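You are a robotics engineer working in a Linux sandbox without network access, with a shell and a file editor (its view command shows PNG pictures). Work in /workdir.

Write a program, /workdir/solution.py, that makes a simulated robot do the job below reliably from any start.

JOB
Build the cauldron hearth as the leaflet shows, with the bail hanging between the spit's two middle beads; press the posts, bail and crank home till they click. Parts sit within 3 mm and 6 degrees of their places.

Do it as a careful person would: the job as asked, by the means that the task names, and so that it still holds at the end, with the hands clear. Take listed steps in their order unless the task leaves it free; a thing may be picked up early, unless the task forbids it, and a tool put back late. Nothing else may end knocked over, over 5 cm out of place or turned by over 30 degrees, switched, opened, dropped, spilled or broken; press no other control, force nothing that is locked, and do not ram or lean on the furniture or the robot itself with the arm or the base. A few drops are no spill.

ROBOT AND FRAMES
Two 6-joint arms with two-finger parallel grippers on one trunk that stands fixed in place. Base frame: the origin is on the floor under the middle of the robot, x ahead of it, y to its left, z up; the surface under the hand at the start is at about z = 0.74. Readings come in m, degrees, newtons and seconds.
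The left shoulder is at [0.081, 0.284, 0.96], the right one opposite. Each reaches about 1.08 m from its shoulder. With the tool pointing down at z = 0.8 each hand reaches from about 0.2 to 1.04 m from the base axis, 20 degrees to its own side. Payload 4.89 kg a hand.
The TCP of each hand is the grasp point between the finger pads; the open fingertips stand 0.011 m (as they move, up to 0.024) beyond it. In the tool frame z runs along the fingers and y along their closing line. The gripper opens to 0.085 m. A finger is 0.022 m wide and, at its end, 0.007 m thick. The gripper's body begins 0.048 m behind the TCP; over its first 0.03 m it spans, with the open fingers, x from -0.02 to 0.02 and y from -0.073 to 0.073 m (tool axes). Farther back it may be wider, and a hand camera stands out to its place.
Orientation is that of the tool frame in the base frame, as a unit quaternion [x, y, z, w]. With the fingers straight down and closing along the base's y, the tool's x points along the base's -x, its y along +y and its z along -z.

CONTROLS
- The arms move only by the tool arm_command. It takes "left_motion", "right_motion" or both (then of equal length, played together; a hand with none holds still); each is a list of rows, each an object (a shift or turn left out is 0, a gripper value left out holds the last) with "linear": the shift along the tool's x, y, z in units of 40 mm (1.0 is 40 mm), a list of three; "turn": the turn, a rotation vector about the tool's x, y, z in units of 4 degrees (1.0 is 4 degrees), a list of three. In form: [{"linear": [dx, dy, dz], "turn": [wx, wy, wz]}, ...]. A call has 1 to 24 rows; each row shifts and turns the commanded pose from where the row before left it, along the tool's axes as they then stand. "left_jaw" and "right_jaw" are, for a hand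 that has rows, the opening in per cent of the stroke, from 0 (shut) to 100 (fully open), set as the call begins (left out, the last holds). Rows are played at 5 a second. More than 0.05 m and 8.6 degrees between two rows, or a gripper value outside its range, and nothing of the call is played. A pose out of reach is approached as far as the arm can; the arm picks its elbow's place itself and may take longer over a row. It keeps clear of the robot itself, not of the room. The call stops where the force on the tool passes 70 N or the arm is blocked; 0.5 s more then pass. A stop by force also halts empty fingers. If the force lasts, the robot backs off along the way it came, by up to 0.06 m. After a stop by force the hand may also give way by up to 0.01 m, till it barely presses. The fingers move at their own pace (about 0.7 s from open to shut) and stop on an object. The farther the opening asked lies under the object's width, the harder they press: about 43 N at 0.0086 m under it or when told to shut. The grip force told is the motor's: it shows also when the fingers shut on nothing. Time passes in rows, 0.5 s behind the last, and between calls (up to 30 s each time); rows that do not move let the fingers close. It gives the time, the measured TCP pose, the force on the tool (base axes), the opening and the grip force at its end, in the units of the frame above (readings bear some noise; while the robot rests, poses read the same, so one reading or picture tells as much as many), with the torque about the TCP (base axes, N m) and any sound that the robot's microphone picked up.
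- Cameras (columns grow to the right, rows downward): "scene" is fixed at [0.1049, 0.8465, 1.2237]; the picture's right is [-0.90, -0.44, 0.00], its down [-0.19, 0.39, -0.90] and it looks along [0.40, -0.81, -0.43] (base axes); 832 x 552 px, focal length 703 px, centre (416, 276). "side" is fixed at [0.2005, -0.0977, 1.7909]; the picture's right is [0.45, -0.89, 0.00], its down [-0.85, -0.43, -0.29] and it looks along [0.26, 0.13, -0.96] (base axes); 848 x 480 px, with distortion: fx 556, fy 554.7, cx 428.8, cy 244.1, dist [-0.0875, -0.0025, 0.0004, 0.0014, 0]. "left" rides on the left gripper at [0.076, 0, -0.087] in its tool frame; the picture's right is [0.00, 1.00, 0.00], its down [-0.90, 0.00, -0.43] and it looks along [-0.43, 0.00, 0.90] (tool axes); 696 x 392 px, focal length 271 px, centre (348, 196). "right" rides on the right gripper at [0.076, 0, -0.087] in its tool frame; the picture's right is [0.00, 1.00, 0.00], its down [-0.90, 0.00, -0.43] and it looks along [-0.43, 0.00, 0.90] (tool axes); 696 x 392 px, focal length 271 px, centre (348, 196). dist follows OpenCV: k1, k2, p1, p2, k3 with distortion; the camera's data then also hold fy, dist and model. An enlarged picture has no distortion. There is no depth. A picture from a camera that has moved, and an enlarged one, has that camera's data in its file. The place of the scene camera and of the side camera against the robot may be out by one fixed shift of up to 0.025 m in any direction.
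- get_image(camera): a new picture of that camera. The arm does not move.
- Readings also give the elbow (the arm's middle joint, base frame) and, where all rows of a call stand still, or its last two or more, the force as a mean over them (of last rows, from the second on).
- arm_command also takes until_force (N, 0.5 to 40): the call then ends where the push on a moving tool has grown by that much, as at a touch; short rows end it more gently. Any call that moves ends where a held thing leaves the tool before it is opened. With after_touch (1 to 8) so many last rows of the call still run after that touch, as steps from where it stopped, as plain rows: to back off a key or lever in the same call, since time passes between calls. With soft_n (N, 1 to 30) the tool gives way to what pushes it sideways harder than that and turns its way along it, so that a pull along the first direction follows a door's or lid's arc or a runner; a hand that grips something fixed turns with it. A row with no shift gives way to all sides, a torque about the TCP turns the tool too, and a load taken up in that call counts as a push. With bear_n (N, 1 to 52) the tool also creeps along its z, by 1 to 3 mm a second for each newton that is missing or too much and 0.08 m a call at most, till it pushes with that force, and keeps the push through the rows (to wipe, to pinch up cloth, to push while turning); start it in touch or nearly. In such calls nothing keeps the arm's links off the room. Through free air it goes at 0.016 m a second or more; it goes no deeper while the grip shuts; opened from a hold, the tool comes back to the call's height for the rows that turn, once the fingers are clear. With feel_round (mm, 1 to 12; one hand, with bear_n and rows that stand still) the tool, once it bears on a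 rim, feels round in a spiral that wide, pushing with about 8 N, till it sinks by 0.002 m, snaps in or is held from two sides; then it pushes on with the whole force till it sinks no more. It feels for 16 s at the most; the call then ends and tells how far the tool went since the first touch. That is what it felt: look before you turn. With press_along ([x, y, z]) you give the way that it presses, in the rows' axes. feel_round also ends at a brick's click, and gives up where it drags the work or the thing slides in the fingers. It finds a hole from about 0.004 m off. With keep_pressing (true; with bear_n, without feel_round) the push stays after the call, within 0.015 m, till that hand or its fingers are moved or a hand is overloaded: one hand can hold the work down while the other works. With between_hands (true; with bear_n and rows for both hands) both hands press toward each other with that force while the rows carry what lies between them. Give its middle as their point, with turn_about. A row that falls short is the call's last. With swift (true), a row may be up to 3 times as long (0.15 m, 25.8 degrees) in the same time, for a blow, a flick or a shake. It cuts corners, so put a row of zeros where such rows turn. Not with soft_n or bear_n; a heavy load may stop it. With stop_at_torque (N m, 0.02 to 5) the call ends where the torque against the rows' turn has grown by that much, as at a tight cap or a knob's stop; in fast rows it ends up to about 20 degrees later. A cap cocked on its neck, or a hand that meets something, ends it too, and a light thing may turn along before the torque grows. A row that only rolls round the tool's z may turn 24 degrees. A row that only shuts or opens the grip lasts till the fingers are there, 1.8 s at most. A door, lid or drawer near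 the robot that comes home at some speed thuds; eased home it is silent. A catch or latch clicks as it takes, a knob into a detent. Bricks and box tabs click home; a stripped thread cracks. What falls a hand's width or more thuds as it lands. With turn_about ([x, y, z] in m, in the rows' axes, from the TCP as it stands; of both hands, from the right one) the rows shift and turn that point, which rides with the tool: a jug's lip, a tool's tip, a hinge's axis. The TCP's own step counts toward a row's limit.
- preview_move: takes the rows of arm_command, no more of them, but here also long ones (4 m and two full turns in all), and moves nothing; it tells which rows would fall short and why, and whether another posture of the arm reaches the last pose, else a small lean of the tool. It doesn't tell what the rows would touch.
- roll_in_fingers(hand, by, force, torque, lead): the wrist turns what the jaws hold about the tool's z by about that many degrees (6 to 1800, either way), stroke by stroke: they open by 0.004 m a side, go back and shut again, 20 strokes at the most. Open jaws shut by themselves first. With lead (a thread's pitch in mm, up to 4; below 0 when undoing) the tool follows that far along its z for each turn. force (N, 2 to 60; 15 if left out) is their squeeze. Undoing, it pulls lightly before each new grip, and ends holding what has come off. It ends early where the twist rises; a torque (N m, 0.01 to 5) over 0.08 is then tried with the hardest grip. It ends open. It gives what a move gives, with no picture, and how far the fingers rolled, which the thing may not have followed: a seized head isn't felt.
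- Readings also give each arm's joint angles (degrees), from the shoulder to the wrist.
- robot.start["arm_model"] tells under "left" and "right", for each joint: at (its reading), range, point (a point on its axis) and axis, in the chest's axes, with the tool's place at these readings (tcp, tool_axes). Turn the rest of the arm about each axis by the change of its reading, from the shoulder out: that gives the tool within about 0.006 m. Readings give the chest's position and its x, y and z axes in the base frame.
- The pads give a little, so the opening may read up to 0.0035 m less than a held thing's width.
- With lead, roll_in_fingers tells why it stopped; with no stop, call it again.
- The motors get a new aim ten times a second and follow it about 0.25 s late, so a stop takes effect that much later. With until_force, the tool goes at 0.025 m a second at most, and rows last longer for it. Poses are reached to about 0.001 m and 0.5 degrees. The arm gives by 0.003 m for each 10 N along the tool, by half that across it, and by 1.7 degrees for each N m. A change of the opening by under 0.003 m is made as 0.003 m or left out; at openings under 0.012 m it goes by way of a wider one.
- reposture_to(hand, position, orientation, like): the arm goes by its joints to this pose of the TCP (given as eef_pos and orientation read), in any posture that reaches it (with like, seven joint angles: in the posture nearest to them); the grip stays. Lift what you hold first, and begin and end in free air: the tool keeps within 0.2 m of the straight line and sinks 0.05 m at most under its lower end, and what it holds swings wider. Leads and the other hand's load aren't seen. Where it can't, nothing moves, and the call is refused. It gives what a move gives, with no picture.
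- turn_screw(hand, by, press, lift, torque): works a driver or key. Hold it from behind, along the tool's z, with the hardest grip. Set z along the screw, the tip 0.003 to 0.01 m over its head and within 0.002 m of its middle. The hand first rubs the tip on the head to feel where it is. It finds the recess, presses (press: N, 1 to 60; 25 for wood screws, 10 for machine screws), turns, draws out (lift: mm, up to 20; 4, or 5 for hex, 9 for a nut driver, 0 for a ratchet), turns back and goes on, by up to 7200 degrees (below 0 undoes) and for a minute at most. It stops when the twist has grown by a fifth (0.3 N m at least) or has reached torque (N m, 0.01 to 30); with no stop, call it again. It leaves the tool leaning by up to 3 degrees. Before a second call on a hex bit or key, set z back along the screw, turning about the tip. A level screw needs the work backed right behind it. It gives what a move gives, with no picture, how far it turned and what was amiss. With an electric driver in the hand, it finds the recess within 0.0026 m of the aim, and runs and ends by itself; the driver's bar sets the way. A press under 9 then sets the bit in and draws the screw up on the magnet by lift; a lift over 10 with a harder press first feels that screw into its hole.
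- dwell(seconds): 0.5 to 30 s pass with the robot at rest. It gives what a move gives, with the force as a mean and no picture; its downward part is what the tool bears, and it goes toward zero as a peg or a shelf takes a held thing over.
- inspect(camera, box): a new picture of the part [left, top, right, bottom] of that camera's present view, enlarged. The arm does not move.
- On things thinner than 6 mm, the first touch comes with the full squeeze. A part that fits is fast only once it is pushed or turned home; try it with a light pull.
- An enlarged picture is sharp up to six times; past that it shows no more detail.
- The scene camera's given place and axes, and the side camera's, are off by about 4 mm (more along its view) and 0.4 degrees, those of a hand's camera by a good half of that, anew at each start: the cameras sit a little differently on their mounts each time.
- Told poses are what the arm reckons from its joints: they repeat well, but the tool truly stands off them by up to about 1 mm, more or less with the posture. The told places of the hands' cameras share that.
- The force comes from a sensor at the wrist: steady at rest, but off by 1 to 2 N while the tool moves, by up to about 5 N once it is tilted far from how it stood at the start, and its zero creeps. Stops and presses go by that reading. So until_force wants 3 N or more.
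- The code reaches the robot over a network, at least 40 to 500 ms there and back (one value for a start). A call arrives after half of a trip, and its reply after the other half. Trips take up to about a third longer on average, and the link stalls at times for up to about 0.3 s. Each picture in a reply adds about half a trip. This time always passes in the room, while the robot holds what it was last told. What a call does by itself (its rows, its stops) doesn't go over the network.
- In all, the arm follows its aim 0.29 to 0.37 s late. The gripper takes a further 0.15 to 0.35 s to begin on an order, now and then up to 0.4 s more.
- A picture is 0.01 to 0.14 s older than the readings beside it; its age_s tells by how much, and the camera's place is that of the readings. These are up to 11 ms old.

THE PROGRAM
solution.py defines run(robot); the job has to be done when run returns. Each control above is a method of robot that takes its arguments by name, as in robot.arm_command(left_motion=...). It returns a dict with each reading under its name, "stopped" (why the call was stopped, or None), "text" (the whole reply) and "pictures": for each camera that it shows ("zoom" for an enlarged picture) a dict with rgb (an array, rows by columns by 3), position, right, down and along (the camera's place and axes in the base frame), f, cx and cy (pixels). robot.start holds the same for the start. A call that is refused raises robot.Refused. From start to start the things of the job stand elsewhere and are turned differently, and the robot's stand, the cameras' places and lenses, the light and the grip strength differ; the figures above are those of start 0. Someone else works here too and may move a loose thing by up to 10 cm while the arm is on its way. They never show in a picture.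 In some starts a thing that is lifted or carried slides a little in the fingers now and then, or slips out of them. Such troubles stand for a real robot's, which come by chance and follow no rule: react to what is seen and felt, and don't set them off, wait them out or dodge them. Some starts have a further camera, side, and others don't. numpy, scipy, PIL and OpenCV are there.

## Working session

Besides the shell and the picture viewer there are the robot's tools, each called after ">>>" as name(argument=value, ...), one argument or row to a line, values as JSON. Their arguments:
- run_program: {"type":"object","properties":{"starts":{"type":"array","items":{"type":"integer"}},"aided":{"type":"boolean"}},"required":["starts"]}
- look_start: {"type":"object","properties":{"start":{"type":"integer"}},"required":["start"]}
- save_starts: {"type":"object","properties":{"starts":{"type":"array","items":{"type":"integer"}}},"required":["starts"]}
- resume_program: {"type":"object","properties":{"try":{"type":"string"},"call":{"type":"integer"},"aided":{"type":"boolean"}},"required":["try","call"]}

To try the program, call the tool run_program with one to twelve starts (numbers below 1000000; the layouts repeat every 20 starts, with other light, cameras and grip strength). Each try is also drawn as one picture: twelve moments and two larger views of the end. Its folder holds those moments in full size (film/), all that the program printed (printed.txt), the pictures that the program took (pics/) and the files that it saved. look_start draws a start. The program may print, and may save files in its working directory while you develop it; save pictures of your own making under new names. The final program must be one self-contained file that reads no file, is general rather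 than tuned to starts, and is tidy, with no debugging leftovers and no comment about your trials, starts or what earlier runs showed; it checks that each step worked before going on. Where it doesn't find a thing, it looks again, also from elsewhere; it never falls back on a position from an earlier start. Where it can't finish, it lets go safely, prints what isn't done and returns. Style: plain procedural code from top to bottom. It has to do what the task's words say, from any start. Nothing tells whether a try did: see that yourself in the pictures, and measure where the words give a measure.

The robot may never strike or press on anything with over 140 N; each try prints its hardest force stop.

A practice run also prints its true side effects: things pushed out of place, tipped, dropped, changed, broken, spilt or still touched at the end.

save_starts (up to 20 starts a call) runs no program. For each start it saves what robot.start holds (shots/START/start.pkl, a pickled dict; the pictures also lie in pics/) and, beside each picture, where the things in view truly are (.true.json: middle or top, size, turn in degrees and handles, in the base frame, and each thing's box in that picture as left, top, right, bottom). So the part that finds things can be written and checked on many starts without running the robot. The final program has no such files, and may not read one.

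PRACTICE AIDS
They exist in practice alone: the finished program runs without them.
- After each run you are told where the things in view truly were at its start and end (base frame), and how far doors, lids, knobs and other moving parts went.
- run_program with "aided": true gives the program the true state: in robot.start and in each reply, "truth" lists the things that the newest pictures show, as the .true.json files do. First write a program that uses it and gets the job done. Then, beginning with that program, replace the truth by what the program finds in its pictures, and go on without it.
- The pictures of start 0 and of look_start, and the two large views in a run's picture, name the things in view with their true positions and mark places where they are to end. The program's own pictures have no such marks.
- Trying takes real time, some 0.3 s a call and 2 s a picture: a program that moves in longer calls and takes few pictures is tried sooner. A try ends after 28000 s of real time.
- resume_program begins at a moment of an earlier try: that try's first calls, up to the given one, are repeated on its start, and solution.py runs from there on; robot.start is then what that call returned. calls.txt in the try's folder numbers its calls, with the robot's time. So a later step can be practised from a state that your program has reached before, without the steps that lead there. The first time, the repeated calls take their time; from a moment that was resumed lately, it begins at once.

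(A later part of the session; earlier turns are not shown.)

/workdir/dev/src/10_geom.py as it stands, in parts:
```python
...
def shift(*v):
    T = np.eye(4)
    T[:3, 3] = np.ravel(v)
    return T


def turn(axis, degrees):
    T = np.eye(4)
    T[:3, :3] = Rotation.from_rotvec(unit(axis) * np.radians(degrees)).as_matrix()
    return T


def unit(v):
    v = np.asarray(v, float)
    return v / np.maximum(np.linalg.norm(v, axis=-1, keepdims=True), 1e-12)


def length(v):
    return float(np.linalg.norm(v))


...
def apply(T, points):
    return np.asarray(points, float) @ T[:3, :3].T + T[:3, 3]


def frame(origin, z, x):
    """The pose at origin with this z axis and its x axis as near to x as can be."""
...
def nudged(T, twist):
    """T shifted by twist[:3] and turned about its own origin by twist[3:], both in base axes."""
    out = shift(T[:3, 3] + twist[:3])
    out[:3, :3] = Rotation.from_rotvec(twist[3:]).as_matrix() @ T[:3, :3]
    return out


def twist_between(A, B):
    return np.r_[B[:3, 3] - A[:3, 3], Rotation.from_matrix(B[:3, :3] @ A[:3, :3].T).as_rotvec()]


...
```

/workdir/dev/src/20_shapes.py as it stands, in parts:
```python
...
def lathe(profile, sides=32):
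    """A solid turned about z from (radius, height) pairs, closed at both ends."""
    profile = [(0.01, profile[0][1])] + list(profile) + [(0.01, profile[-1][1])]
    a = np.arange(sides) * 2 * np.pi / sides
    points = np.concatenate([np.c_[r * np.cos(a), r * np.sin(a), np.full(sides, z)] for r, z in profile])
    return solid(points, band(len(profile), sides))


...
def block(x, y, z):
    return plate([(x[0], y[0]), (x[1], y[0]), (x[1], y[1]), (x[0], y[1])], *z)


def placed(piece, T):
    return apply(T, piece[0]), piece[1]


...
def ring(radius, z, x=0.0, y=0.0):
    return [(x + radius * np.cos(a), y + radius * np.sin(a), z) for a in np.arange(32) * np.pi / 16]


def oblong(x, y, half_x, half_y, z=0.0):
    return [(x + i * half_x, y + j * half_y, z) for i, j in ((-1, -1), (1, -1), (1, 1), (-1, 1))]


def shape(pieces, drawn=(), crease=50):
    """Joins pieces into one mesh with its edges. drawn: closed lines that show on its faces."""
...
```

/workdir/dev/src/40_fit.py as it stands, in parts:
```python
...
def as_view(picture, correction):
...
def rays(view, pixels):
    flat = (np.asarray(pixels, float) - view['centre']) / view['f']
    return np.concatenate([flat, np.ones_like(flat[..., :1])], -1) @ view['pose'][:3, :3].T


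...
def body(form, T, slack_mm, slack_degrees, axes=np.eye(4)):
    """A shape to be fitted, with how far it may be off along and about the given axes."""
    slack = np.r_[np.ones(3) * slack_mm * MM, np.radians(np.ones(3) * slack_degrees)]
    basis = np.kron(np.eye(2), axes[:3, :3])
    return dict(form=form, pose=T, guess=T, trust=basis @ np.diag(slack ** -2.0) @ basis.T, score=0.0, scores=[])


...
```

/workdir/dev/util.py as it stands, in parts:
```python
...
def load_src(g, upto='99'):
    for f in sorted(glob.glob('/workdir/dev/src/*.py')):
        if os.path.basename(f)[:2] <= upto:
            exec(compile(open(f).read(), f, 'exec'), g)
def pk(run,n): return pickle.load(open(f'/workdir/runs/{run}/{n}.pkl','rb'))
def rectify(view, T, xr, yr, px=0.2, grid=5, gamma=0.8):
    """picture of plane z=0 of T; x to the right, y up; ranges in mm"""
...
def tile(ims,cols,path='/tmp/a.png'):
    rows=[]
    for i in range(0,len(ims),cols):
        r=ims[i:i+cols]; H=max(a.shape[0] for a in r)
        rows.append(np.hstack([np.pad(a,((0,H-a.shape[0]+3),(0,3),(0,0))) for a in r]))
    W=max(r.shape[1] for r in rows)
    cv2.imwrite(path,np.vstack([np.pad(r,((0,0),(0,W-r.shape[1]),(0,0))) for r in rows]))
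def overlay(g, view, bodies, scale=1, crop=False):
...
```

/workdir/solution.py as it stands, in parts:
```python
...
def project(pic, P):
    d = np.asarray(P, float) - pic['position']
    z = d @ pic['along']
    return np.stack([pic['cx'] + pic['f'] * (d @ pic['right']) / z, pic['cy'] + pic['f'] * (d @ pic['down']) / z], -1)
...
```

View /tmp/a.png

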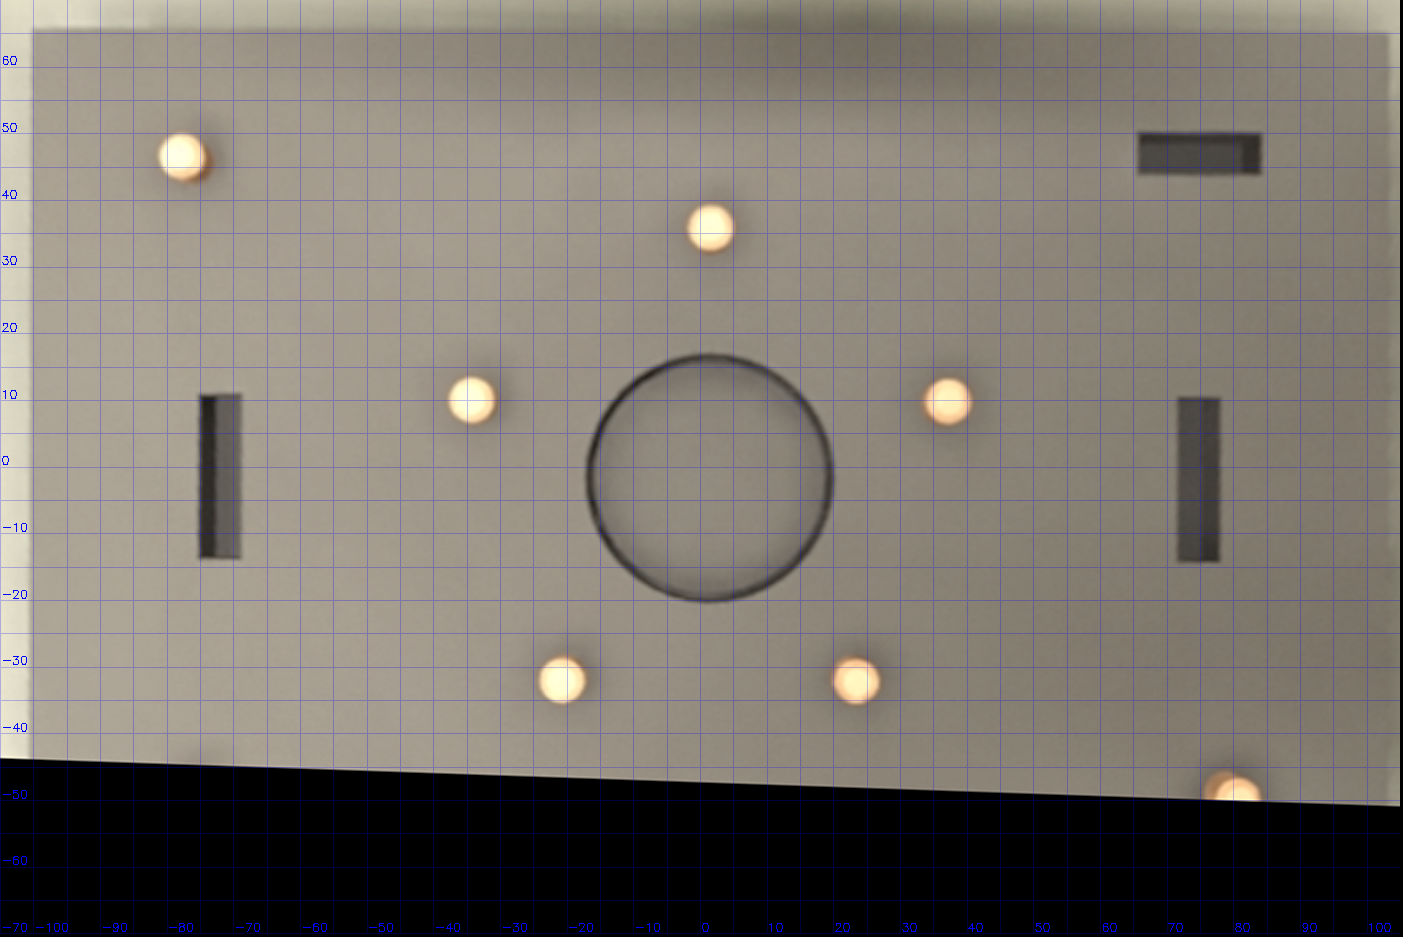

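```bash
cd /workdir/dev && cat >> util.py <<'EOF'
def refine(g, maker, theta, sets, names=None, free=None, reach=0.6e-3, iters=3, cams=None, prior=1.0):
    """sets: list of (views, body, cameras); optimises theta (mm) jointly with the poses"""
    theta=dict(theta); keys=free or list(theta); t0=dict(theta)
    for it in range(iters):
        form=maker(**theta); E=np.r_[form['edges'],form['lines']]
        dE=[]
        for k in keys:
            f2=maker(**{**theta,k:theta[k]+0.01}); E2=np.r_[f2['edges'],f2['lines']]
            assert E2.shape==E.shape,k
            dE.append((E2-E)/0.01)
        nk=len(keys); Ht=np.eye(nk)/prior**2; gt=np.array([t0[k]-theta[k] for k in keys])/prior**2
        for views,b,cameras in sets:
            b['form']=form; g['fit'](views,[b],reach,cameras)
            size=nk+6+6*len(cameras); H=np.zeros((size,size)); G=np.zeros(size); H[nk:nk+6,nk:nk+6]=b['trust']
            for c,(grp,mm,dg) in enumerate(cameras): H[nk+6+6*c:nk+12+6*c,nk+6+6*c:nk+12+6*c]=g['body'](None,np.eye(4),mm,dg)['trust']
            for v in views:
                m=g['matches'](v,b,[],reach)
                if m is None: continue
                loc=g['apply'](np.linalg.inv(b['pose']),m['points'])
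                d=E[:,1]-E[:,0]; t=np.clip(((loc[:,None]-E[:,0])*d).sum(-1)/np.maximum((d*d).sum(-1),1e-14),0,1)
                j=np.linalg.norm(E[:,0]+t[...,None]*d-loc[:,None],axis=-1).argmin(1); t=t[np.arange(len(j)),j][:,None]
                J=np.zeros((len(j),size))
                for i in range(nk): J[:,i]=(((dE[i][j,0]*(1-t)+dE[i][j,1]*t)@b['pose'][:3,:3].T)*m['push']).sum(1)
                J[:,nk:nk+6]=g['lever'](m,b['pose'][:3,3])
                for c,(grp,_,_) in enumerate(cameras):
                    if any(v is x for x in grp): J[:,nk+6+6*c:nk+12+6*c]=-g['lever'](m,v['pose'][:3,3])@np.kron(np.eye(2),v['pose'][:3,:3])
                sp=max(reach*0.5,m['pixel'])
                o=m['clearness']*np.exp(-0.5*(m['offsets']/sp)**2); o/=(o.sum(1,keepdims=True)+0.15)*sp**2
                H+=J.T@(J*o.sum(1)[:,None]); G+=J.T@(o*m['offsets']).sum(1)
            K=np.linalg.solve(H[nk:,nk:],H[nk:,:nk]).T
            Ht+=H[:nk,:nk]-K@H[nk:,:nk]; gt+=G[:nk]-K@G[nk:]
        st=np.linalg.solve(Ht,gt)
        for k,s in zip(keys,st): theta[k]+=s
    sd=np.sqrt(np.diag(np.linalg.inv(Ht)))
    print({k:f'{theta[k]:.2f}±{s:.2f}' for k,s in zip(keys,sd)})
    for views,b,cameras in sets:
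        b['form']=maker(**theta); g['fit'](views,[b],reach,cameras); print('  score',np.round(b['scores'],2),b['pose'][:3,3])
    return theta
EOF
cat > t.py <<'EOF'
from util import *
import time
load_src(globals())
I=np.eye(4)
def base(hx=66,hy=100,th=16,sr=36,pr=3.3,ph=7,pc=1.0,bx=46.3,by=76,px=46.5,py=76,sy=72,sa=12.15,sb=3.15,gx=47.8,gy=72,ga=3.1,gb=9.15,rr=18.3):
    pegs=[(sr*np.cos(a),sr*np.sin(a)) for a in np.radians(np.arange(5)*72)]+[(bx,by),(-px,py),(-px,-py)]
    peg=lathe([(pr,0),(pr,ph-pc),(pr-pc,ph)],16)
    return shape([block((-hx,hx),(-hy,hy),(-th,0))]+[placed(peg,at(x,y)) for x,y in pegs],
                 [ring(rr,0),oblong(0,sy,sa,sb),oblong(0,-sy,sa,sb),oblong(gx,-gy,ga,gb)])
import inspect
th={k:v.default for k,v in inspect.signature(base).parameters.items()}
B=shift(0.484,0.038,0.762)@turn(Z,2)
sets=[]
for h in ('right','left'):
    vs=[as_view(pk('005_start0',f'cal_{h}{k}'),I) for k in range(4)]
    if h=='right': vs+=[as_view(pk('004_start0',n),I) for n in ('base_top','base_z0','base_z1','base_z2','base_z3','spit_side','post_side')]
    b=body(base(),B,3,[0.3,0.3,2])
    t=time.time(); fit(vs,[b],5*MM,[(vs,3,0.4)]); print(time.time()-t,b['pose'][:3,3],b['scores'])
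    print(twist_between(I,inv(vs[0]['told'])@vs[0]['pose'])*[1e3,1e3,1e3,57.3,57.3,57.3])
    sets.append((vs,b,[(vs,3,0.4)]+[([v],0.1,0.02) for v in vs]))
refine(globals(),base,th,sets,free=[k for k in th if k!='hy'])
for vs,b,c in sets:
    for v in vs: print(twist_between(I,inv(v['told'])@v['pose'])*[1e3,1e3,1e3,57.3,57.3,57.3])
vs,b,_=sets[0]
tile([overlay(globals(),vs[i],[b]) for i in (1,3,5,9)],2)
EOF
python3 t.py
```

```text
0.3292829990386963 [0.4837 0.0377 0.7627] [0.8417142629623413, 0.79952472448349, 0.8162248730659485, 0.8346872925758362, 0.7853792309761047, 0.8457419276237488, 0.913856029510498, 0.9029838442802429, 0.8887288570404053, 0.7861390113830566, 0.8721048831939697]
[ 2.2599 -0.9121  4.3235 -0.0544 -0.3342  0.122 ]
0.12012410163879395 [0.4834 0.0378 0.7628] [0.8425622582435608, 0.7889798283576965, 0.8342419266700745, 0.8509570956230164]
[-0.5541  1.5442  1.4804  0.225   0.1752 -0.0081]
{'hx': '66.01±0.02', 'th': '16.18±0.06', 'sr': '36.05±0.02', 'pr': '2.92±0.01', 'ph': '7.03±0.25', 'pc': '0.31±0.30', 'bx': '46.02±0.06', 'by': '75.99±0.06', 'px': '45.94±0.04', 'py': '76.03±0.04', 'sy': '71.98±0.02', 'sa': '12.15±0.03', 'sb': '3.17±0.02', 'gx': '47.97±0.04', 'gy': '72.01±0.05', 'ga': '3.14±0.03', 'gb': '9.14±0.05', 'rr': '18.39±0.01'}
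  score [0.94 0.89 0.89 0.95 0.83 0.91 0.94 0.97 0.94 0.91 0.95] [0.4836 0.0376 0.7626]
  score [0.95 0.93 0.91 0.96] [0.4834 0.0378 0.7621]
[ 1.3456 -1.5394  4.1442 -0.1365 -0.1854  0.0707]
[ 1.3948 -1.4613  3.989  -0.1474 -0.1816  0.0822]
[ 1.4988 -1.5001  4.1293 -0.1427 -0.1573  0.0862]
[ 1.4146 -1.4942  4.0544 -0.1456 -0.173   0.088 ]
[ 1.4808 -1.4898  4.2108 -0.1535 -0.1574  0.0896]
[ 1.5059 -1.48    4.2007 -0.1535 -0.156   0.0884]
[ 1.4713 -1.467   4.1322 -0.1557 -0.1606  0.0828]
[ 1.4712 -1.4047  4.1689 -0.1648 -0.1604  0.0802]
[ 1.4689 -1.4072  4.1048 -0.1637 -0.1634  0.0832]
[ 1.4052 -1.4781  4.1229 -0.1423 -0.1786  0.0756]
[ 1.3016 -1.4563  4.1123 -0.1491 -0.2095  0.0681]
[-0.65    0.4871  1.8443  0.0891  0.2102 -0.0414]
[-0.6535  0.5666  1.9652  0.0689  0.2113 -0.0496]
[-0.7062  0.4853  2.0655  0.0827  0.1983 -0.0445]
[-0.6479  0.5666  1.9511  0.0695  0.2082 -0.0405]
```

View /tmp/a.png

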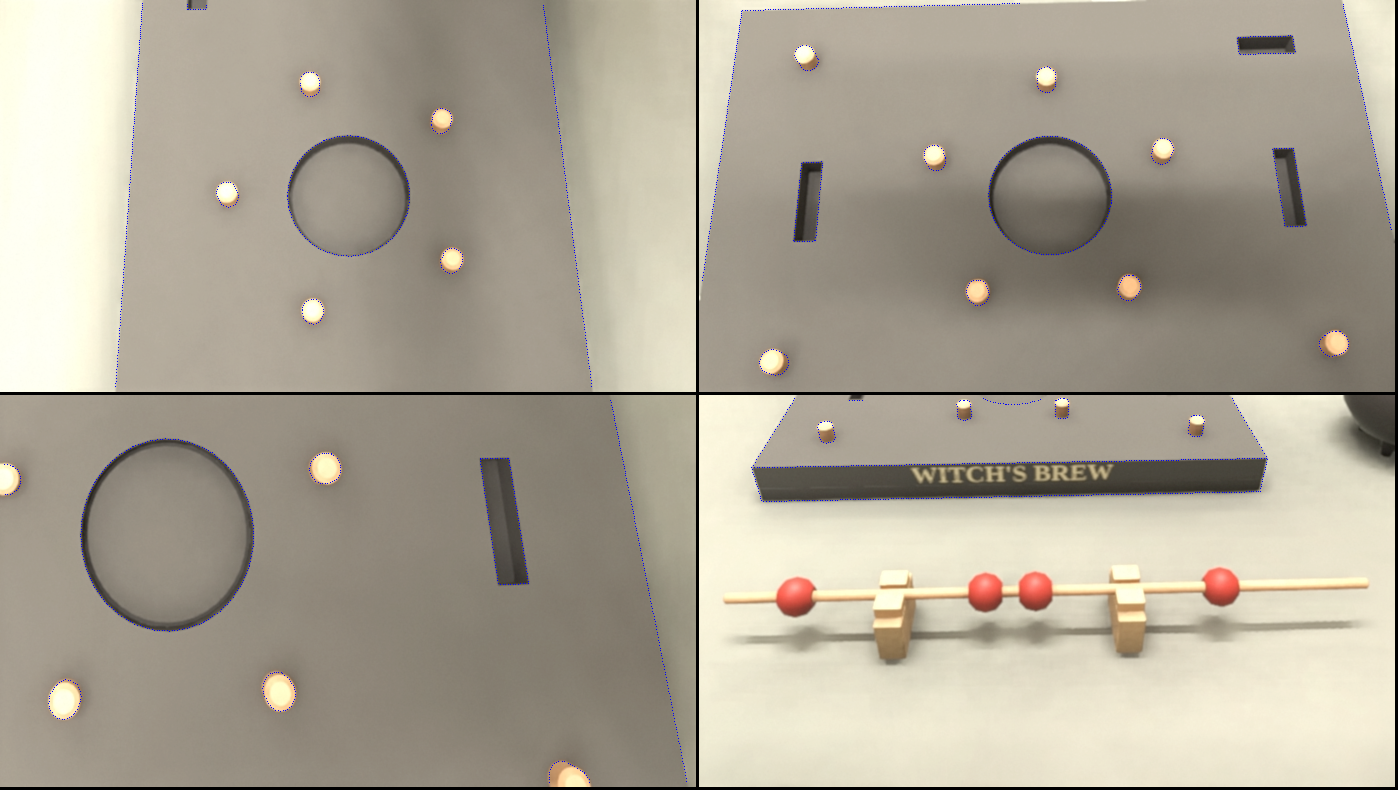

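```bash
cd /workdir/dev && cat >> util.py <<'EOF'
def corr0(g,h):
    t={'right':[1.45,-1.48,4.13,-0.15,-0.17,0.08],'left':[-0.65,0.55,1.95,0.075,0.207,-0.045]}[h]
    return g['nudged'](np.eye(4),np.array(t)/[1e3,1e3,1e3,57.3,57.3,57.3])
def defaults(f):
    import inspect
    return {k:v.default for k,v in inspect.signature(f).parameters.items()}
EOF
cat > t.py <<'EOF'
from util import *
load_src(globals())
I=np.eye(4); G=globals()
ms=[]
for f in glob.glob('../runs/00[45]_start0/*.pkl'):
    p=pickle.load(open(f,'rb')); v=as_view(p,I); T=shift(p['tcp'][0]); T[:3,:3]=p['tcp'][1]
    ms.append(inv(T)@v['told'])
M=np.mean(ms,0); print(M*[1,1,1,1000], np.degrees(np.arctan2(-M[0,2],M[2,2])))
R=lambda n,r='004_start0': as_view(pk(r,n),corr0(G,'right'))
L=lambda n,r='004_start0': as_view(pk(r,n),corr0(G,'left'))
up=lambda x,y,z,yaw: shift(x,y,z)@turn(Z,yaw)@frame([0,0,0],-X,-Y)  # upright plane facing -x
ims=[rectify(R('spit_top'),shift(0.349,0.022,0.7615)@turn(Z,-88),(-100,100),(-15,15),0.125,5),]
tile(ims,1,'/tmp/b.png')
ims=[rectify(L('post_face_top','005_start0'),up(0.565,0.193,0.746,-88),(-25,25),(118,162),0.08,2),
 rectify(R('bail_side'),up(0.578,-0.195,0.746,2),(-40,40),(0,70),0.125,5),
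 rectify(R('caul_front'),up(0.459,-0.138,0.746,0),(-35,35),(-10,65),0.125,5),
 rectify(R('caul_top'),shift(0.459,-0.138,0.793)@turn(Z,2),(-40,40),(-30,30),0.125,5),
 rectify(L('head'),up(0.547,0.33,0.746,2),(-20,20),(0,55),0.1,5),
 rectify(L('broom'),up(0.552,0.265,0.746,0),(-15,15),(-5,95),0.15,5),
 rectify(R('plug_top'),shift(0.545,-0.297,0.777),(-22,22),(-22,22),0.1,5),
 ]
tile(ims,3)
a=cv2.imread('/tmp/a.png'); b=cv2.imread('/tmp/b.png'); tile([a,b],1)
EOF
python3 t.py
```

```text
[[   0.0003   -0.9029   -0.4299   75.7572]
 [   1.        0.0001    0.0006   -0.2063]
 [  -0.0005   -0.4299    0.9029  -87.1982]
 [   0.        0.        0.     1000.    ]] 25.45934036000063
```

View /tmp/a.png

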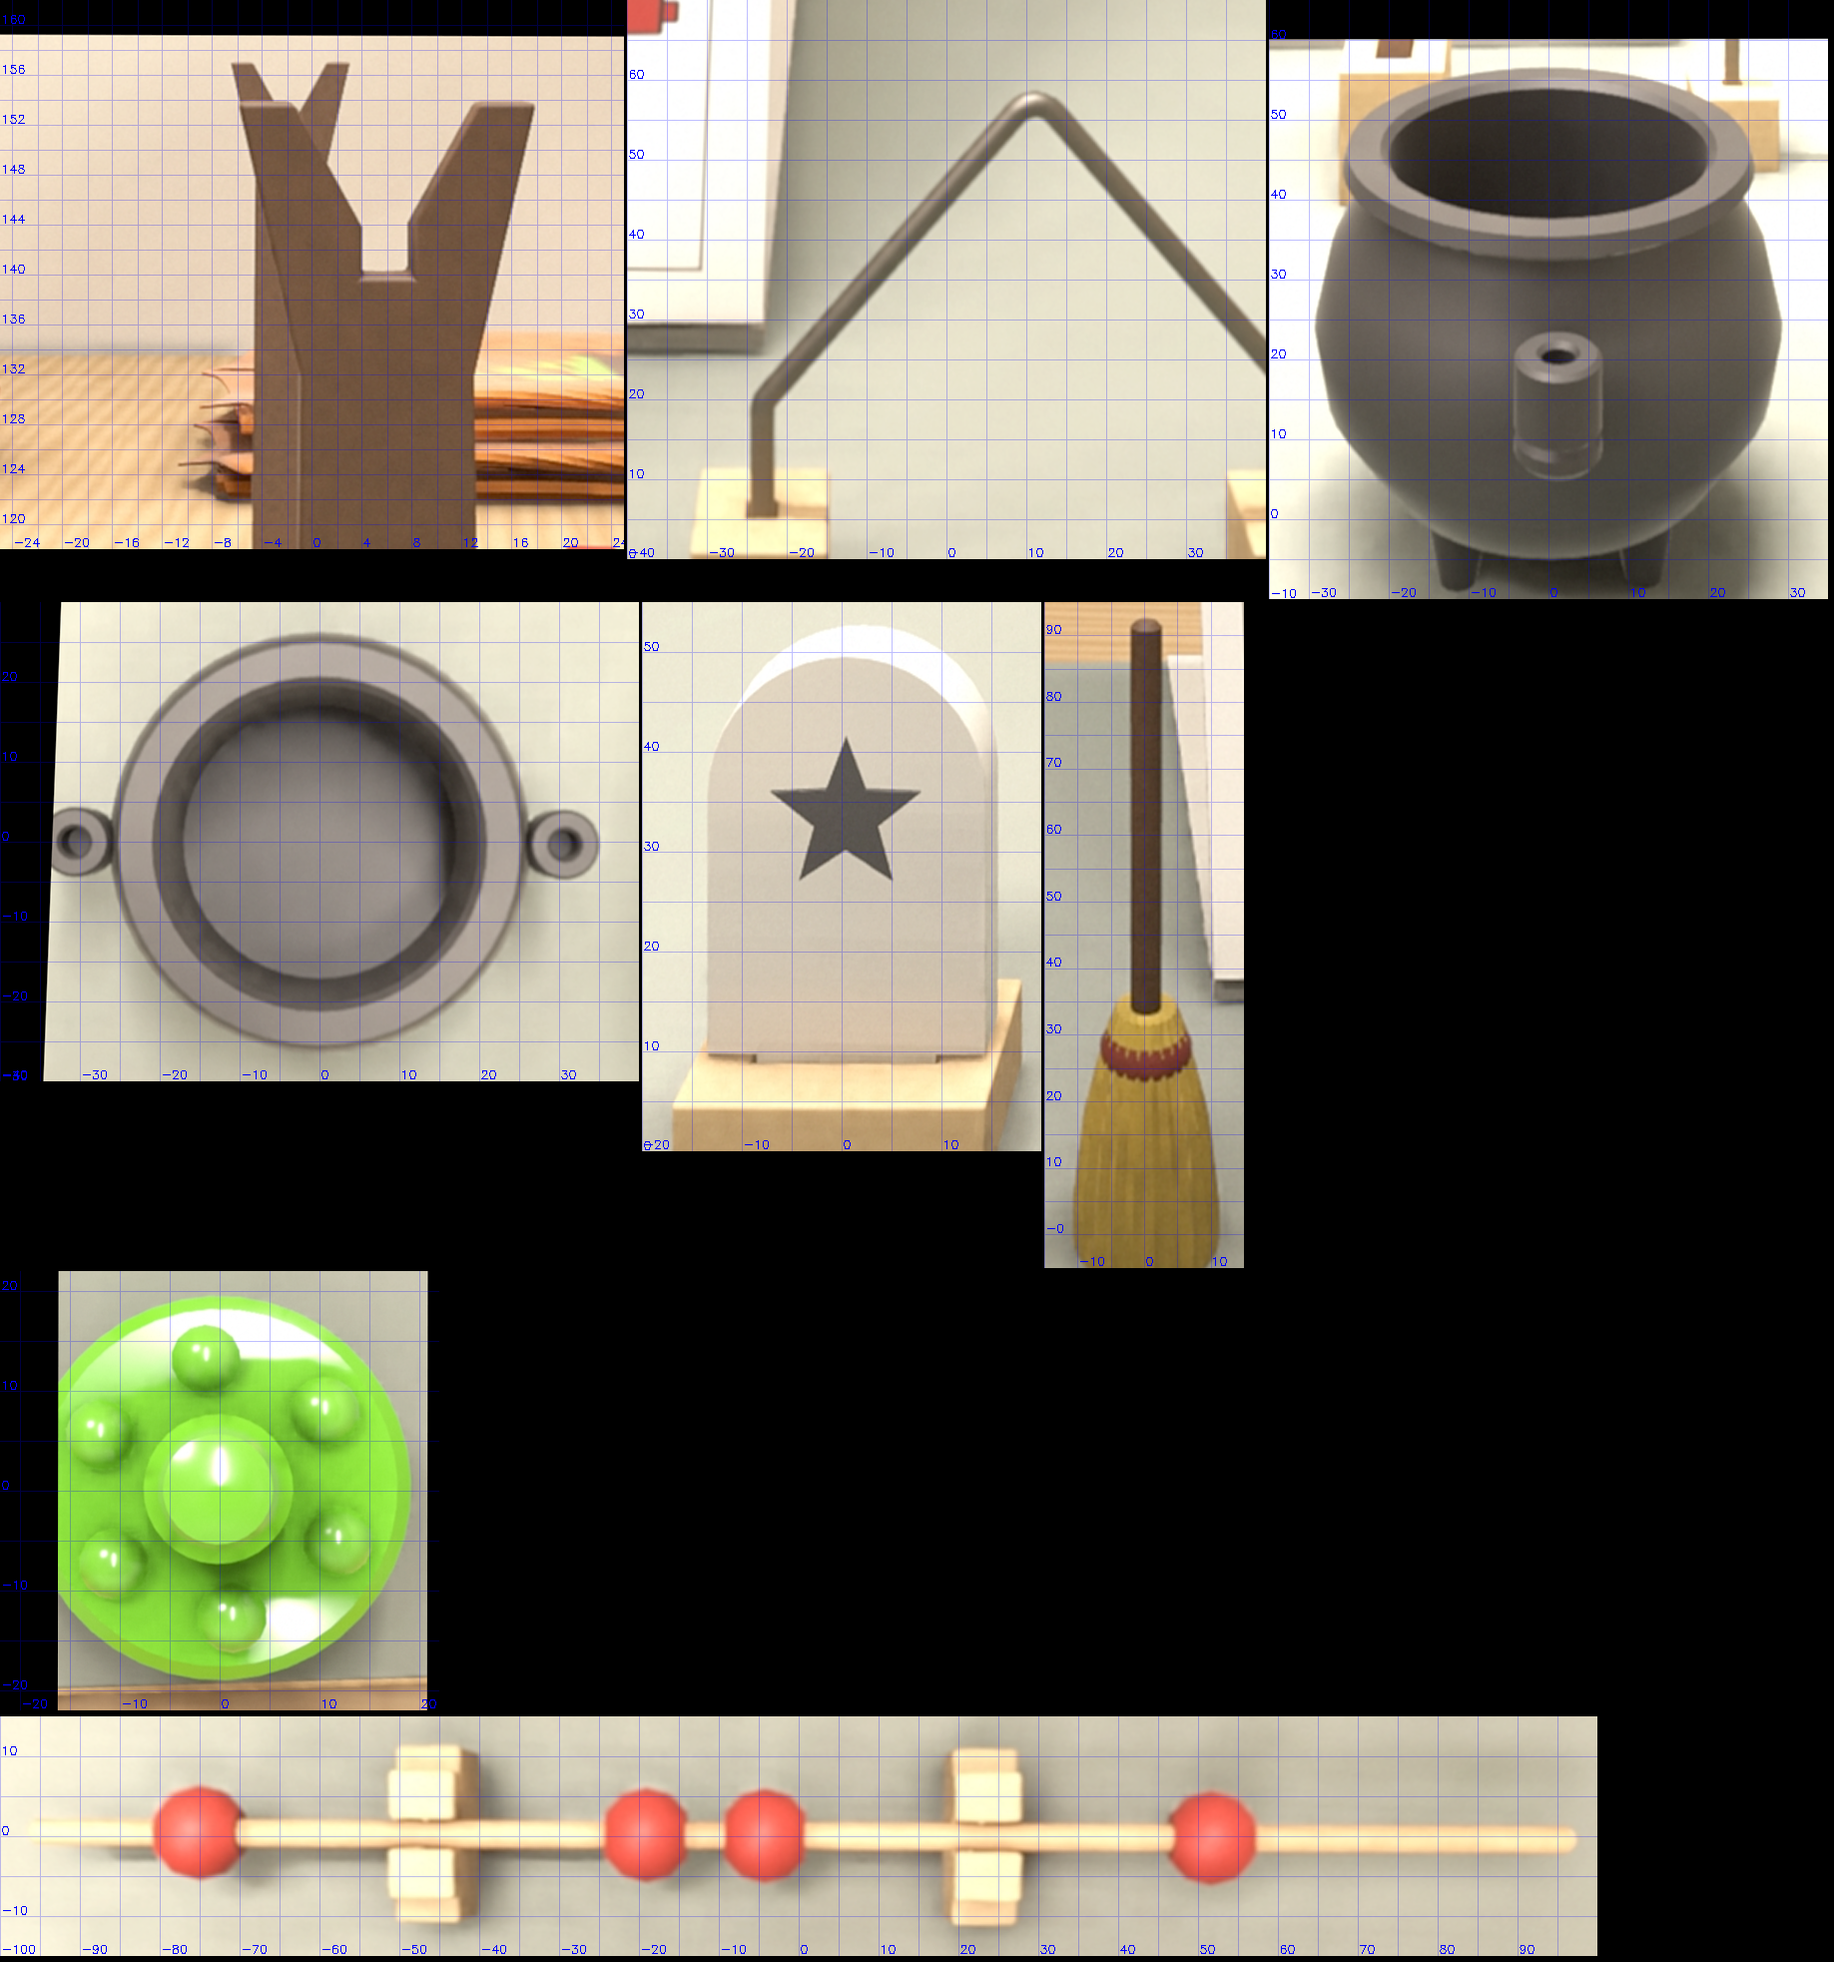

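```bash
cd /workdir/dev && cat > t.py <<'EOF'
from util import *
load_src(globals())
I=np.eye(4); G=globals()
R=lambda n,r='004_start0': as_view(pk(r,n),corr0(G,'right'))
L=lambda n,r='004_start0': as_view(pk(r,n),corr0(G,'left'))
up=lambda x,y,z,yaw: shift(x,y,z)@turn(Z,yaw)@frame([0,0,0],-X,-Y)
T=up(0.4497,-0.0496,0.95,-90)
ims=[rectify(L('grip_side','005_start0'),T,(-70,110),(-30,170),0.4,10),
rectify(L('grip_front85','005_start0'),T,(-90,90),(-30,170),0.4,10),
rectify(L('grip_front0','005_start0'),T,(-70,70),(-30,170),0.4,10),
rectify(L('grip_front30z','005_start0'),T@shift(0,0,0.011),(-50,50),(-30,40),0.2,5),
rectify(R('crank_top'),shift(0.48,-0.335,0.748),(-18,18),(-22,22),0.1,5),
rectify(R('big_top'),shift(0.296,-0.225,0.748),(-20,20),(-20,20),0.1,5),
rectify(R('little_top'),shift(0.3,-0.31,0.748),(-15,15),(-15,15),0.1,5),
]
tile([ims[i] for i in (0,1,2,3,4,5,6)],4)
def tri(obs):
    A=np.zeros((3,3)); b=np.zeros(3)
    for v,uv in obs:
        d=unit(rays(v,np.array([695-uv[0],391-uv[1]]))); P=np.eye(3)-np.outer(d,d); A+=P; b+=P@v['pose'][:3,3]
    return np.linalg.solve(A,b)
print('bail apex',tri([(R('bail_top'),(440,236)),(R('bail_side'),(423,88))]))
print('bail kneeL',tri([(R('bail_top'),(265,231)),(R('bail_side'),(276,240))]))
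print('bail kneeR',tri([(R('bail_top'),(590,219)),(R('bail_side'),(561,234))]))
print('post right top',tri([(R('post_front'),(349,18)),(R('post_side_top'),(345,66))]))
EOF
python3 t.py
```

```text
bail apex [ 0.5647 -0.2049  0.8084]
bail kneeL [ 0.5646 -0.1732  0.7724]
bail kneeR [ 0.5666 -0.2369  0.7725]
post right top [ 0.5605 -0.1099  0.9003]
```

View /tmp/a.png

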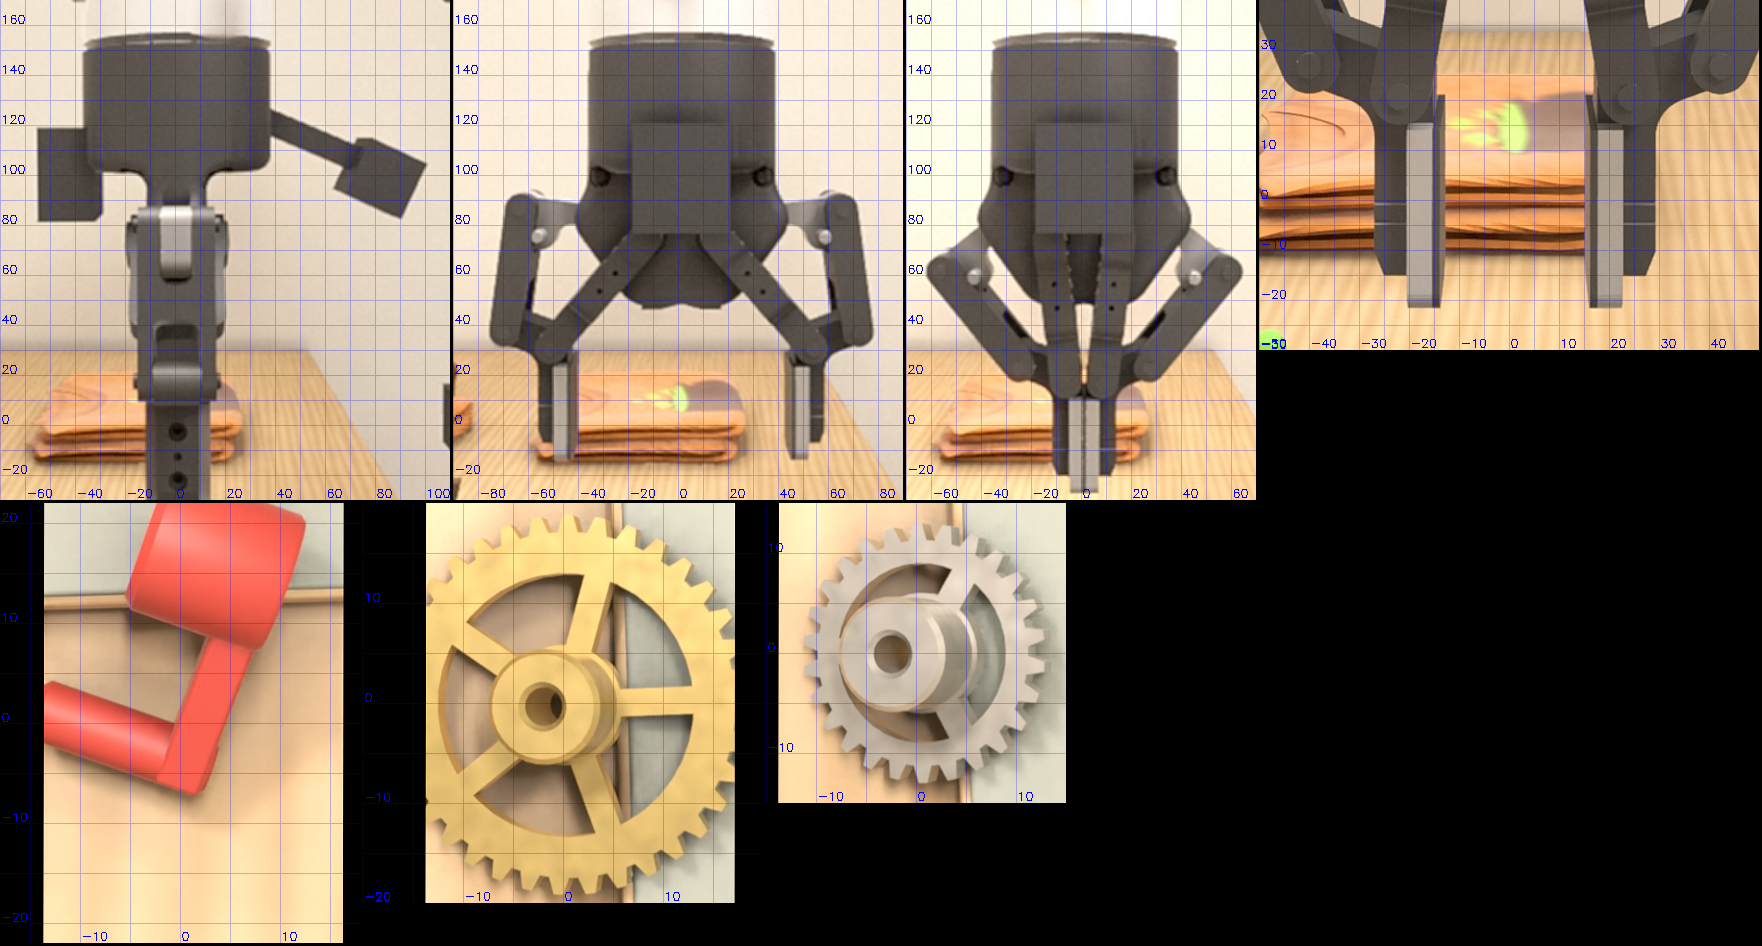

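```bash
cd /workdir/dev && cat > src/50_arm.py <<'EOF'

# ---------------------------------------------------------------- the arms

DOWN = frame([0, 0, 0], -Z, -X)
MOUNT = frame([0.0758, 0, -0.0874], [-0.43, 0, 0.9028], Y)
STROKE = 0.085
JOINTS = [0, 1, 3, 4, 5, 6]
STATE = {}
HANDS = {}


def connect(robot):
    STATE.clear()
    STATE['robot'] = robot
    chest = np.array(robot.start['chest position'])
    for name, side in (('left', 1), ('right', -1)):
        model = robot.start['arm_model'][name]
        axes = np.array(model['tool_axes'])
        HANDS[name] = dict(name=name, side=side, zero=np.array(model['at'])[JOINTS],
                           limits=np.array(model['range'])[JOINTS], pivots=np.array(model['point'])[JOINTS] + chest,
                           axes=unit(np.array(model['axis'])[JOINTS]), correction=np.eye(4), opening=STROKE,
                           zero_pose=frame(model['tcp'] + chest, axes[2], axes[0]), held=None)
    take_readings(robot.start)
    for hand in HANDS.values():
        hand['aim'] = hand['pose']


def other(hand):
    return HANDS['left' if hand['name'] == 'right' else 'right']


def take_readings(reply):
    for name, hand in HANDS.items():
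        hand['pose'] = shift(reply[name + '_eef_pos'])
        hand['pose'][:3, :3] = Rotation.from_quat(reply[name + '_orientation']).as_matrix()
        hand['joints'] = np.array(reply[name + '_joint angles'])[JOINTS]
        hand['force'] = np.array(reply.get(name + '_mean force') or reply[name + '_wrist_force'])
        hand['width'] = reply[name + '_gripper_width']
        hand['squeeze'] = reply[name + '_gripper_force']
    return reply


def forward(hand, joints):
    """The tool's pose at these joint angles, with a point on each joint's axis and those axes."""
    T, pivots, axes = np.eye(4), [], []
    turns = Rotation.from_rotvec(hand['axes'] * np.radians(joints - hand['zero'])[:, None]).as_matrix()
    for R, pivot, axis in zip(turns, hand['pivots'], hand['axes']):
        pivots.append(apply(T, pivot))
        axes.append(T[:3, :3] @ axis)
        link = shift(pivot - R @ pivot)
        link[:3, :3] = R
        T = T @ link
    return T @ hand['zero_pose'], np.array(pivots), np.array(axes)


def joints_for(hand, T):
    """The joint angles that reach T with the elbow up, or None if T is not within easy reach."""
    joints = np.array([0, 15, 110, 125, 90, 0.0])
    weights = np.array([1, 1, 1, 0.25, 0.25, 0.25])
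    for _ in range(40):
        now, pivots, axes = forward(hand, joints)
        error = twist_between(now, T)
        if length(error * weights) < 0.2 * MM:
            break
        spin = axes[5] @ error[3:]
        if abs(spin) > 0.3:
            joints[5] += np.degrees(spin)
            continue
        J = (np.c_[np.cross(axes, now[:3, 3] - pivots), axes] * weights).T
        step = np.degrees(np.linalg.solve(J.T @ J + 1e-5 * np.eye(6), J.T @ (error * weights)))
        joints += step * min(1, 20 / abs(step).max())
    else:
        return None
    joints[5] = (joints[5] + 180) % 360 - 180
    low = np.maximum(hand['limits'][:, 0] + 6, [-120, -60, 20, -60, 18, -180])
    high = np.minimum(hand['limits'][:, 1] - 6, [120, 90, 154, 260, 160, 180])
    return joints if (joints > low).all() and (joints < high).all() else None


def between(A, B, step=0.04, degrees=8.0):
    """Evenly spaced poses from A (left out) to B."""
    twist = twist_between(A, B)
    count = int(np.ceil(max(length(twist[:3]) / step, np.degrees(length(twist[3:])) / degrees, 0.5)))
    return [nudged(A, twist * (k + 1) / count) for k in range(count)]


def rows_for(start, poses):
    steps = [twist_between(np.eye(4), inv(A) @ B) for A, B in zip([start] + poses, poses)]
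    return [dict(linear=(s[:3] / 0.04).tolist(), turn=(np.degrees(s[3:]) / 4).tolist()) for s in steps]


def play(hand, poses, opening=None, **options):
    """Sends the tool through the poses, and keeps track of the pose that the arm is aiming at."""
    name = hand['name']
    if opening is not None:
        hand['opening'] = float(np.clip(opening, 0, STROKE))
        options[name + '_jaw'] = 100 * hand['opening'] / STROKE
    for k in range(0, len(poses), 24):
        options[name + '_motion'] = rows_for(hand['aim'], poses[k:k + 24])
        reply = take_readings(STATE['robot'].arm_command(**options))
        if reply['stopped'] or 'bear_n' in options or 'soft_n' in options:
            hand['aim'] = hand['pose']
            break
        hand['aim'] = poses[k:k + 24][-1]
    return reply


def glide(hand, T, step=0.04, opening=None, **options):
    return play(hand, between(hand['aim'], T, step), opening, **options)


def set_jaw(hand, opening):
    return play(hand, [hand['aim']], opening)


def fingertip(width):
    """How far the fingertips stand beyond the TCP at this opening."""
    return np.sqrt(0.0571 ** 2 - (width / 2 - 0.0055) ** 2) - 0.0326


def look(hand, points=None, margin=0.006):
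    """A picture from the hand's camera, enlarged round the points if any are given."""
    if points is None:
        reply = STATE['robot'].get_image(camera=hand['name'])
        return as_view(reply['pictures'][hand['name']], hand['correction'])
    lens = STATE['robot'].start['pictures'][hand['name']]
    size = np.array(lens['rgb'].shape[1::-1])
    camera = dict(pose=hand['pose'] @ MOUNT @ hand['correction'], f=lens['f'], centre=np.array([lens['cx'], lens['cy']]))
    pixels, depth = project(camera, np.reshape(points, (-1, 3)))
    low, high = pixels.min(0), pixels.max(0)
    half = size * np.clip(((high - low) / 2 + margin * lens['f'] / depth.mean()) / size, 1 / 12, 0.5).max()
    middle = np.clip((low + high) / 2, half, size - half)
    reply = STATE['robot'].inspect(camera=hand['name'], box=[int(round(v)) for v in (*(middle - half), *(middle + half))])
    return as_view(reply['pictures']['zoom'], hand['correction'])

EOF
cat > devlog.py <<'EOF'
import pickle
np.set_printoptions(precision=4, suppress=True, linewidth=170)
def keep(name, view, **extra):
    pickle.dump(dict(view, lab=None, screens=[], **extra), open(name + '.pkl', 'wb'))
    return view
def tell(tag, hand, reply):
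    known = ('left_', 'right_', 'chest', 'time_s', 'left joints', 'right joints')
    print(tag, hand['pose'][:3, 3], 'F', hand['force'], 'w', hand['width'], hand['squeeze'], '|', ' / '.join(l for l in reply['text'].split('\n') if not l.startswith(known)))
EOF
cat >> util.py <<'EOF'
def vw(run,n):
    v=pk(run,n); v['lab']=cv2.GaussianBlur(cv2.cvtColor(v['rgb'].astype(np.float32)/255,cv2.COLOR_RGB2Lab),(0,0),0.8)*np.float32([1,1.5,1.5]); return v
EOF
cat > e2.py <<'EOF'
def run(robot):
    connect(robot)
    L, R = HANDS['left'], HANDS['right']
    k = [1e3,1e3,1e3,57.3,57.3,57.3]
    R['correction'] = nudged(np.eye(4), np.array([1.45,-1.48,4.13,-0.15,-0.17,0.08])/k)
    L['correction'] = nudged(np.eye(4), np.array([-0.65,0.55,1.95,0.075,0.207,-0.045])/k)
    def show(name, h, p, yaw, w, tipz, low, S=None, tilt=np.eye(4), half=0.02):
        o = other(h)
        G = shift(p[0], p[1], tipz) @ tilt @ turn(Z, yaw) @ DOWN @ shift(0, 0, -fingertip(w))
        up = lambda T, z: shift(0, 0, z - T[2, 3]) @ T
        glide(h, up(h['aim'], 1.0)); glide(h, up(G, 1.0), opening=w + 0.016)
        glide(h, shift(0, 0, 0.03) @ G); glide(h, G, 0.015)
        tell(name + ' grip', h, set_jaw(h, 0))
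        glide(h, shift(0, 0, 0.03) @ G, 0.01); tell(' up', h, glide(h, up(G, 0.99)))
        P = shift(0.43, 0.0, 0.93 + low) @ turn(Z, 0) @ DOWN
        glide(h, up(P, 1.02)); glide(h, P); set_jaw(h, None)
        tip = apply(h['pose'], [0, 0, fingertip(w) + low - half * 0.4])
        keep(name + '_own', look(h, tip, half), tool=h['pose'], width=h['width'])
        for j, y in enumerate((0, -75 * h['side'])):
            glide(h, shift(P[:3, 3]) @ turn(Z, y) @ DOWN); set_jaw(h, None)
            keep(f'{name}_{j}', look(o, tip, half), tool=h['pose'], width=h['width'])
        return G
    def back(h, G):
        up = lambda T, z: shift(0, 0, z - T[2, 3]) @ T
        glide(h, up(h['aim'], 1.02)); glide(h, up(G, 1.0)); glide(h, shift(0, 0, 0.03) @ G)
        tell(' back', h, glide(h, G, 0.005, until_force=6)); print('  left to go', h['pose'][2, 3] - G[2, 3]); set_jaw(h, h['width'] + 0.015); glide(h, up(G, 1.0))
    def observer(o):
        T = shift(0.40, o['side'] * 0.21, 0.875) @ turn(Z, -o['side'] * 82) @ turn(Y, -72) @ DOWN @ inv(shift(MOUNT[:3, 3])) 
        T = shift(0.50, o['side'] * 0.20, 0.90) @ turn(Z, -o['side'] * 112) @ turn(Y, -75) @ DOWN @ inv(shift(MOUNT[:3, 3]))
        T = shift(0.36, o['side'] * 0.22, 0.90) @ turn(Z, -o['side'] * 68) @ turn(Y, -80) @ DOWN @ inv(shift(MOUNT[:3, 3]))
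        print(joints_for(o, T))
        return T
    # the left hand watches
    T = shift(0.52, 0.22, 0.91) @ turn(Z, -115) @ turn(Y, -78) @ DOWN @ inv(shift(MOUNT[:3, 3]))
    T = shift(0.36, 0.24, 0.90) @ turn(Z, -72) @ turn(Y, -75) @ DOWN @ inv(shift(MOUNT[:3, 3]))
    print(joints_for(L, T), T[:3, 3])
    glide(L, shift(0.45, 0.3, 1.05) @ DOWN); glide(L, shift(0, 0, 0.06) @ T); tell('obs', L, glide(L, T))
    G = show('bail', R, [0.5654, -0.205], 92, 0.003, 0.798, 0.045, half=0.04); back(R, G)
    G = show('plug', R, [0.545, -0.297], 0, 0.014, 0.781, 0.03, half=0.03); back(R, G)
    G = show('big', R, [0.296, -0.2253], 0, 0.011, 0.7495, 0.005, tilt=turn(Y, -14), half=0.012); back(R, G)
    G = show('little', R, [0.2995, -0.31], 0, 0.011, 0.749, 0.005, tilt=turn(Y, -21), half=0.012); back(R, G)
    G = show('post', R, [0.5635, -0.11], 2, 0.006, 0.872, 0.125, half=0.02); back(R, G)
    glide(R, shift(0.45, -0.3, 1.05) @ DOWN)
    glide(L, shift(0, 0, 0.08) @ L['aim']); glide(L, shift(0.45, 0.3, 1.05) @ DOWN)
    T = shift(0.36, -0.24, 0.90) @ turn(Z, 72) @ turn(Y, -75) @ DOWN @ inv(shift(MOUNT[:3, 3]))
    glide(R, shift(0, 0, 0.06) @ T); tell('obs', R, glide(R, T))
    G = show('head', L, [0.55, 0.33], -88, 0.006, 0.772, 0.026, half=0.025); back(L, G)
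    G = show('broom', L, [0.552, 0.265], 0, 0.0045, 0.81, 0.064, half=0.025); back(L, G)
    G = show('stone', L, [0.366, 0.327], 0, 0.022, 0.7495, 0.003, half=0.012); back(L, G)
    G = show('pumpkin', L, [0.308, 0.388], 0, 0.028, 0.751, 0.003, half=0.016); back(L, G)
    G = show('fire', L, [0.488, 0.4015], 90, 0.036, 0.7525, 0.005, tilt=turn(X, -22), half=0.022); back(L, G)
EOF
cat src/*.py devlog.py e2.py > ../solution.py; cat > t.py <<'EOF'
from util import *
load_src(globals())
import types,time
connect(types.SimpleNamespace(start=pickle.load(open('../shots/0/start.pkl','rb'))))
L=HANDS['left']
for x,y,yaw,tilt in [(0.36,0.24,-72,75),(0.52,0.22,-115,78),(0.43,0.24,-90,75),(0.43,0.24,-90,90),(0.4,0.24,-80,88)]:
    T = shift(x,y, 0.90) @ turn(Z, yaw) @ turn(Y, -tilt) @ DOWN @ inv(shift(MOUNT[:3, 3]))
    t=time.time(); print(joints_for(L,T),T[:3,3],time.time()-t)
print([fingertip(w) for w in (0,0.02,0.04,0.085)])
EOF
python3 t.py
```

```text
None [0.3922 0.1411 0.9506] 0.001577138900756836
[  -6.3456   23.1946  106.7967   62.2179   33.3403 -161.1474] [0.4772 0.1282 0.956 ] 0.0011582374572753906
[ -13.2741    3.708   137.5783  100.6907   19.9233 -132.3448] [0.43   0.136  0.9506] 0.0012269020080566406
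None [0.43   0.1526 0.9758] 0.001447916030883789
None [0.4156 0.1514 0.9727] 0.00159454345703125
[np.float64(0.024234496566785918), np.float64(0.024322403322417793), np.float64(0.022628253638875814), np.float64(0.010890343755826988)]
```

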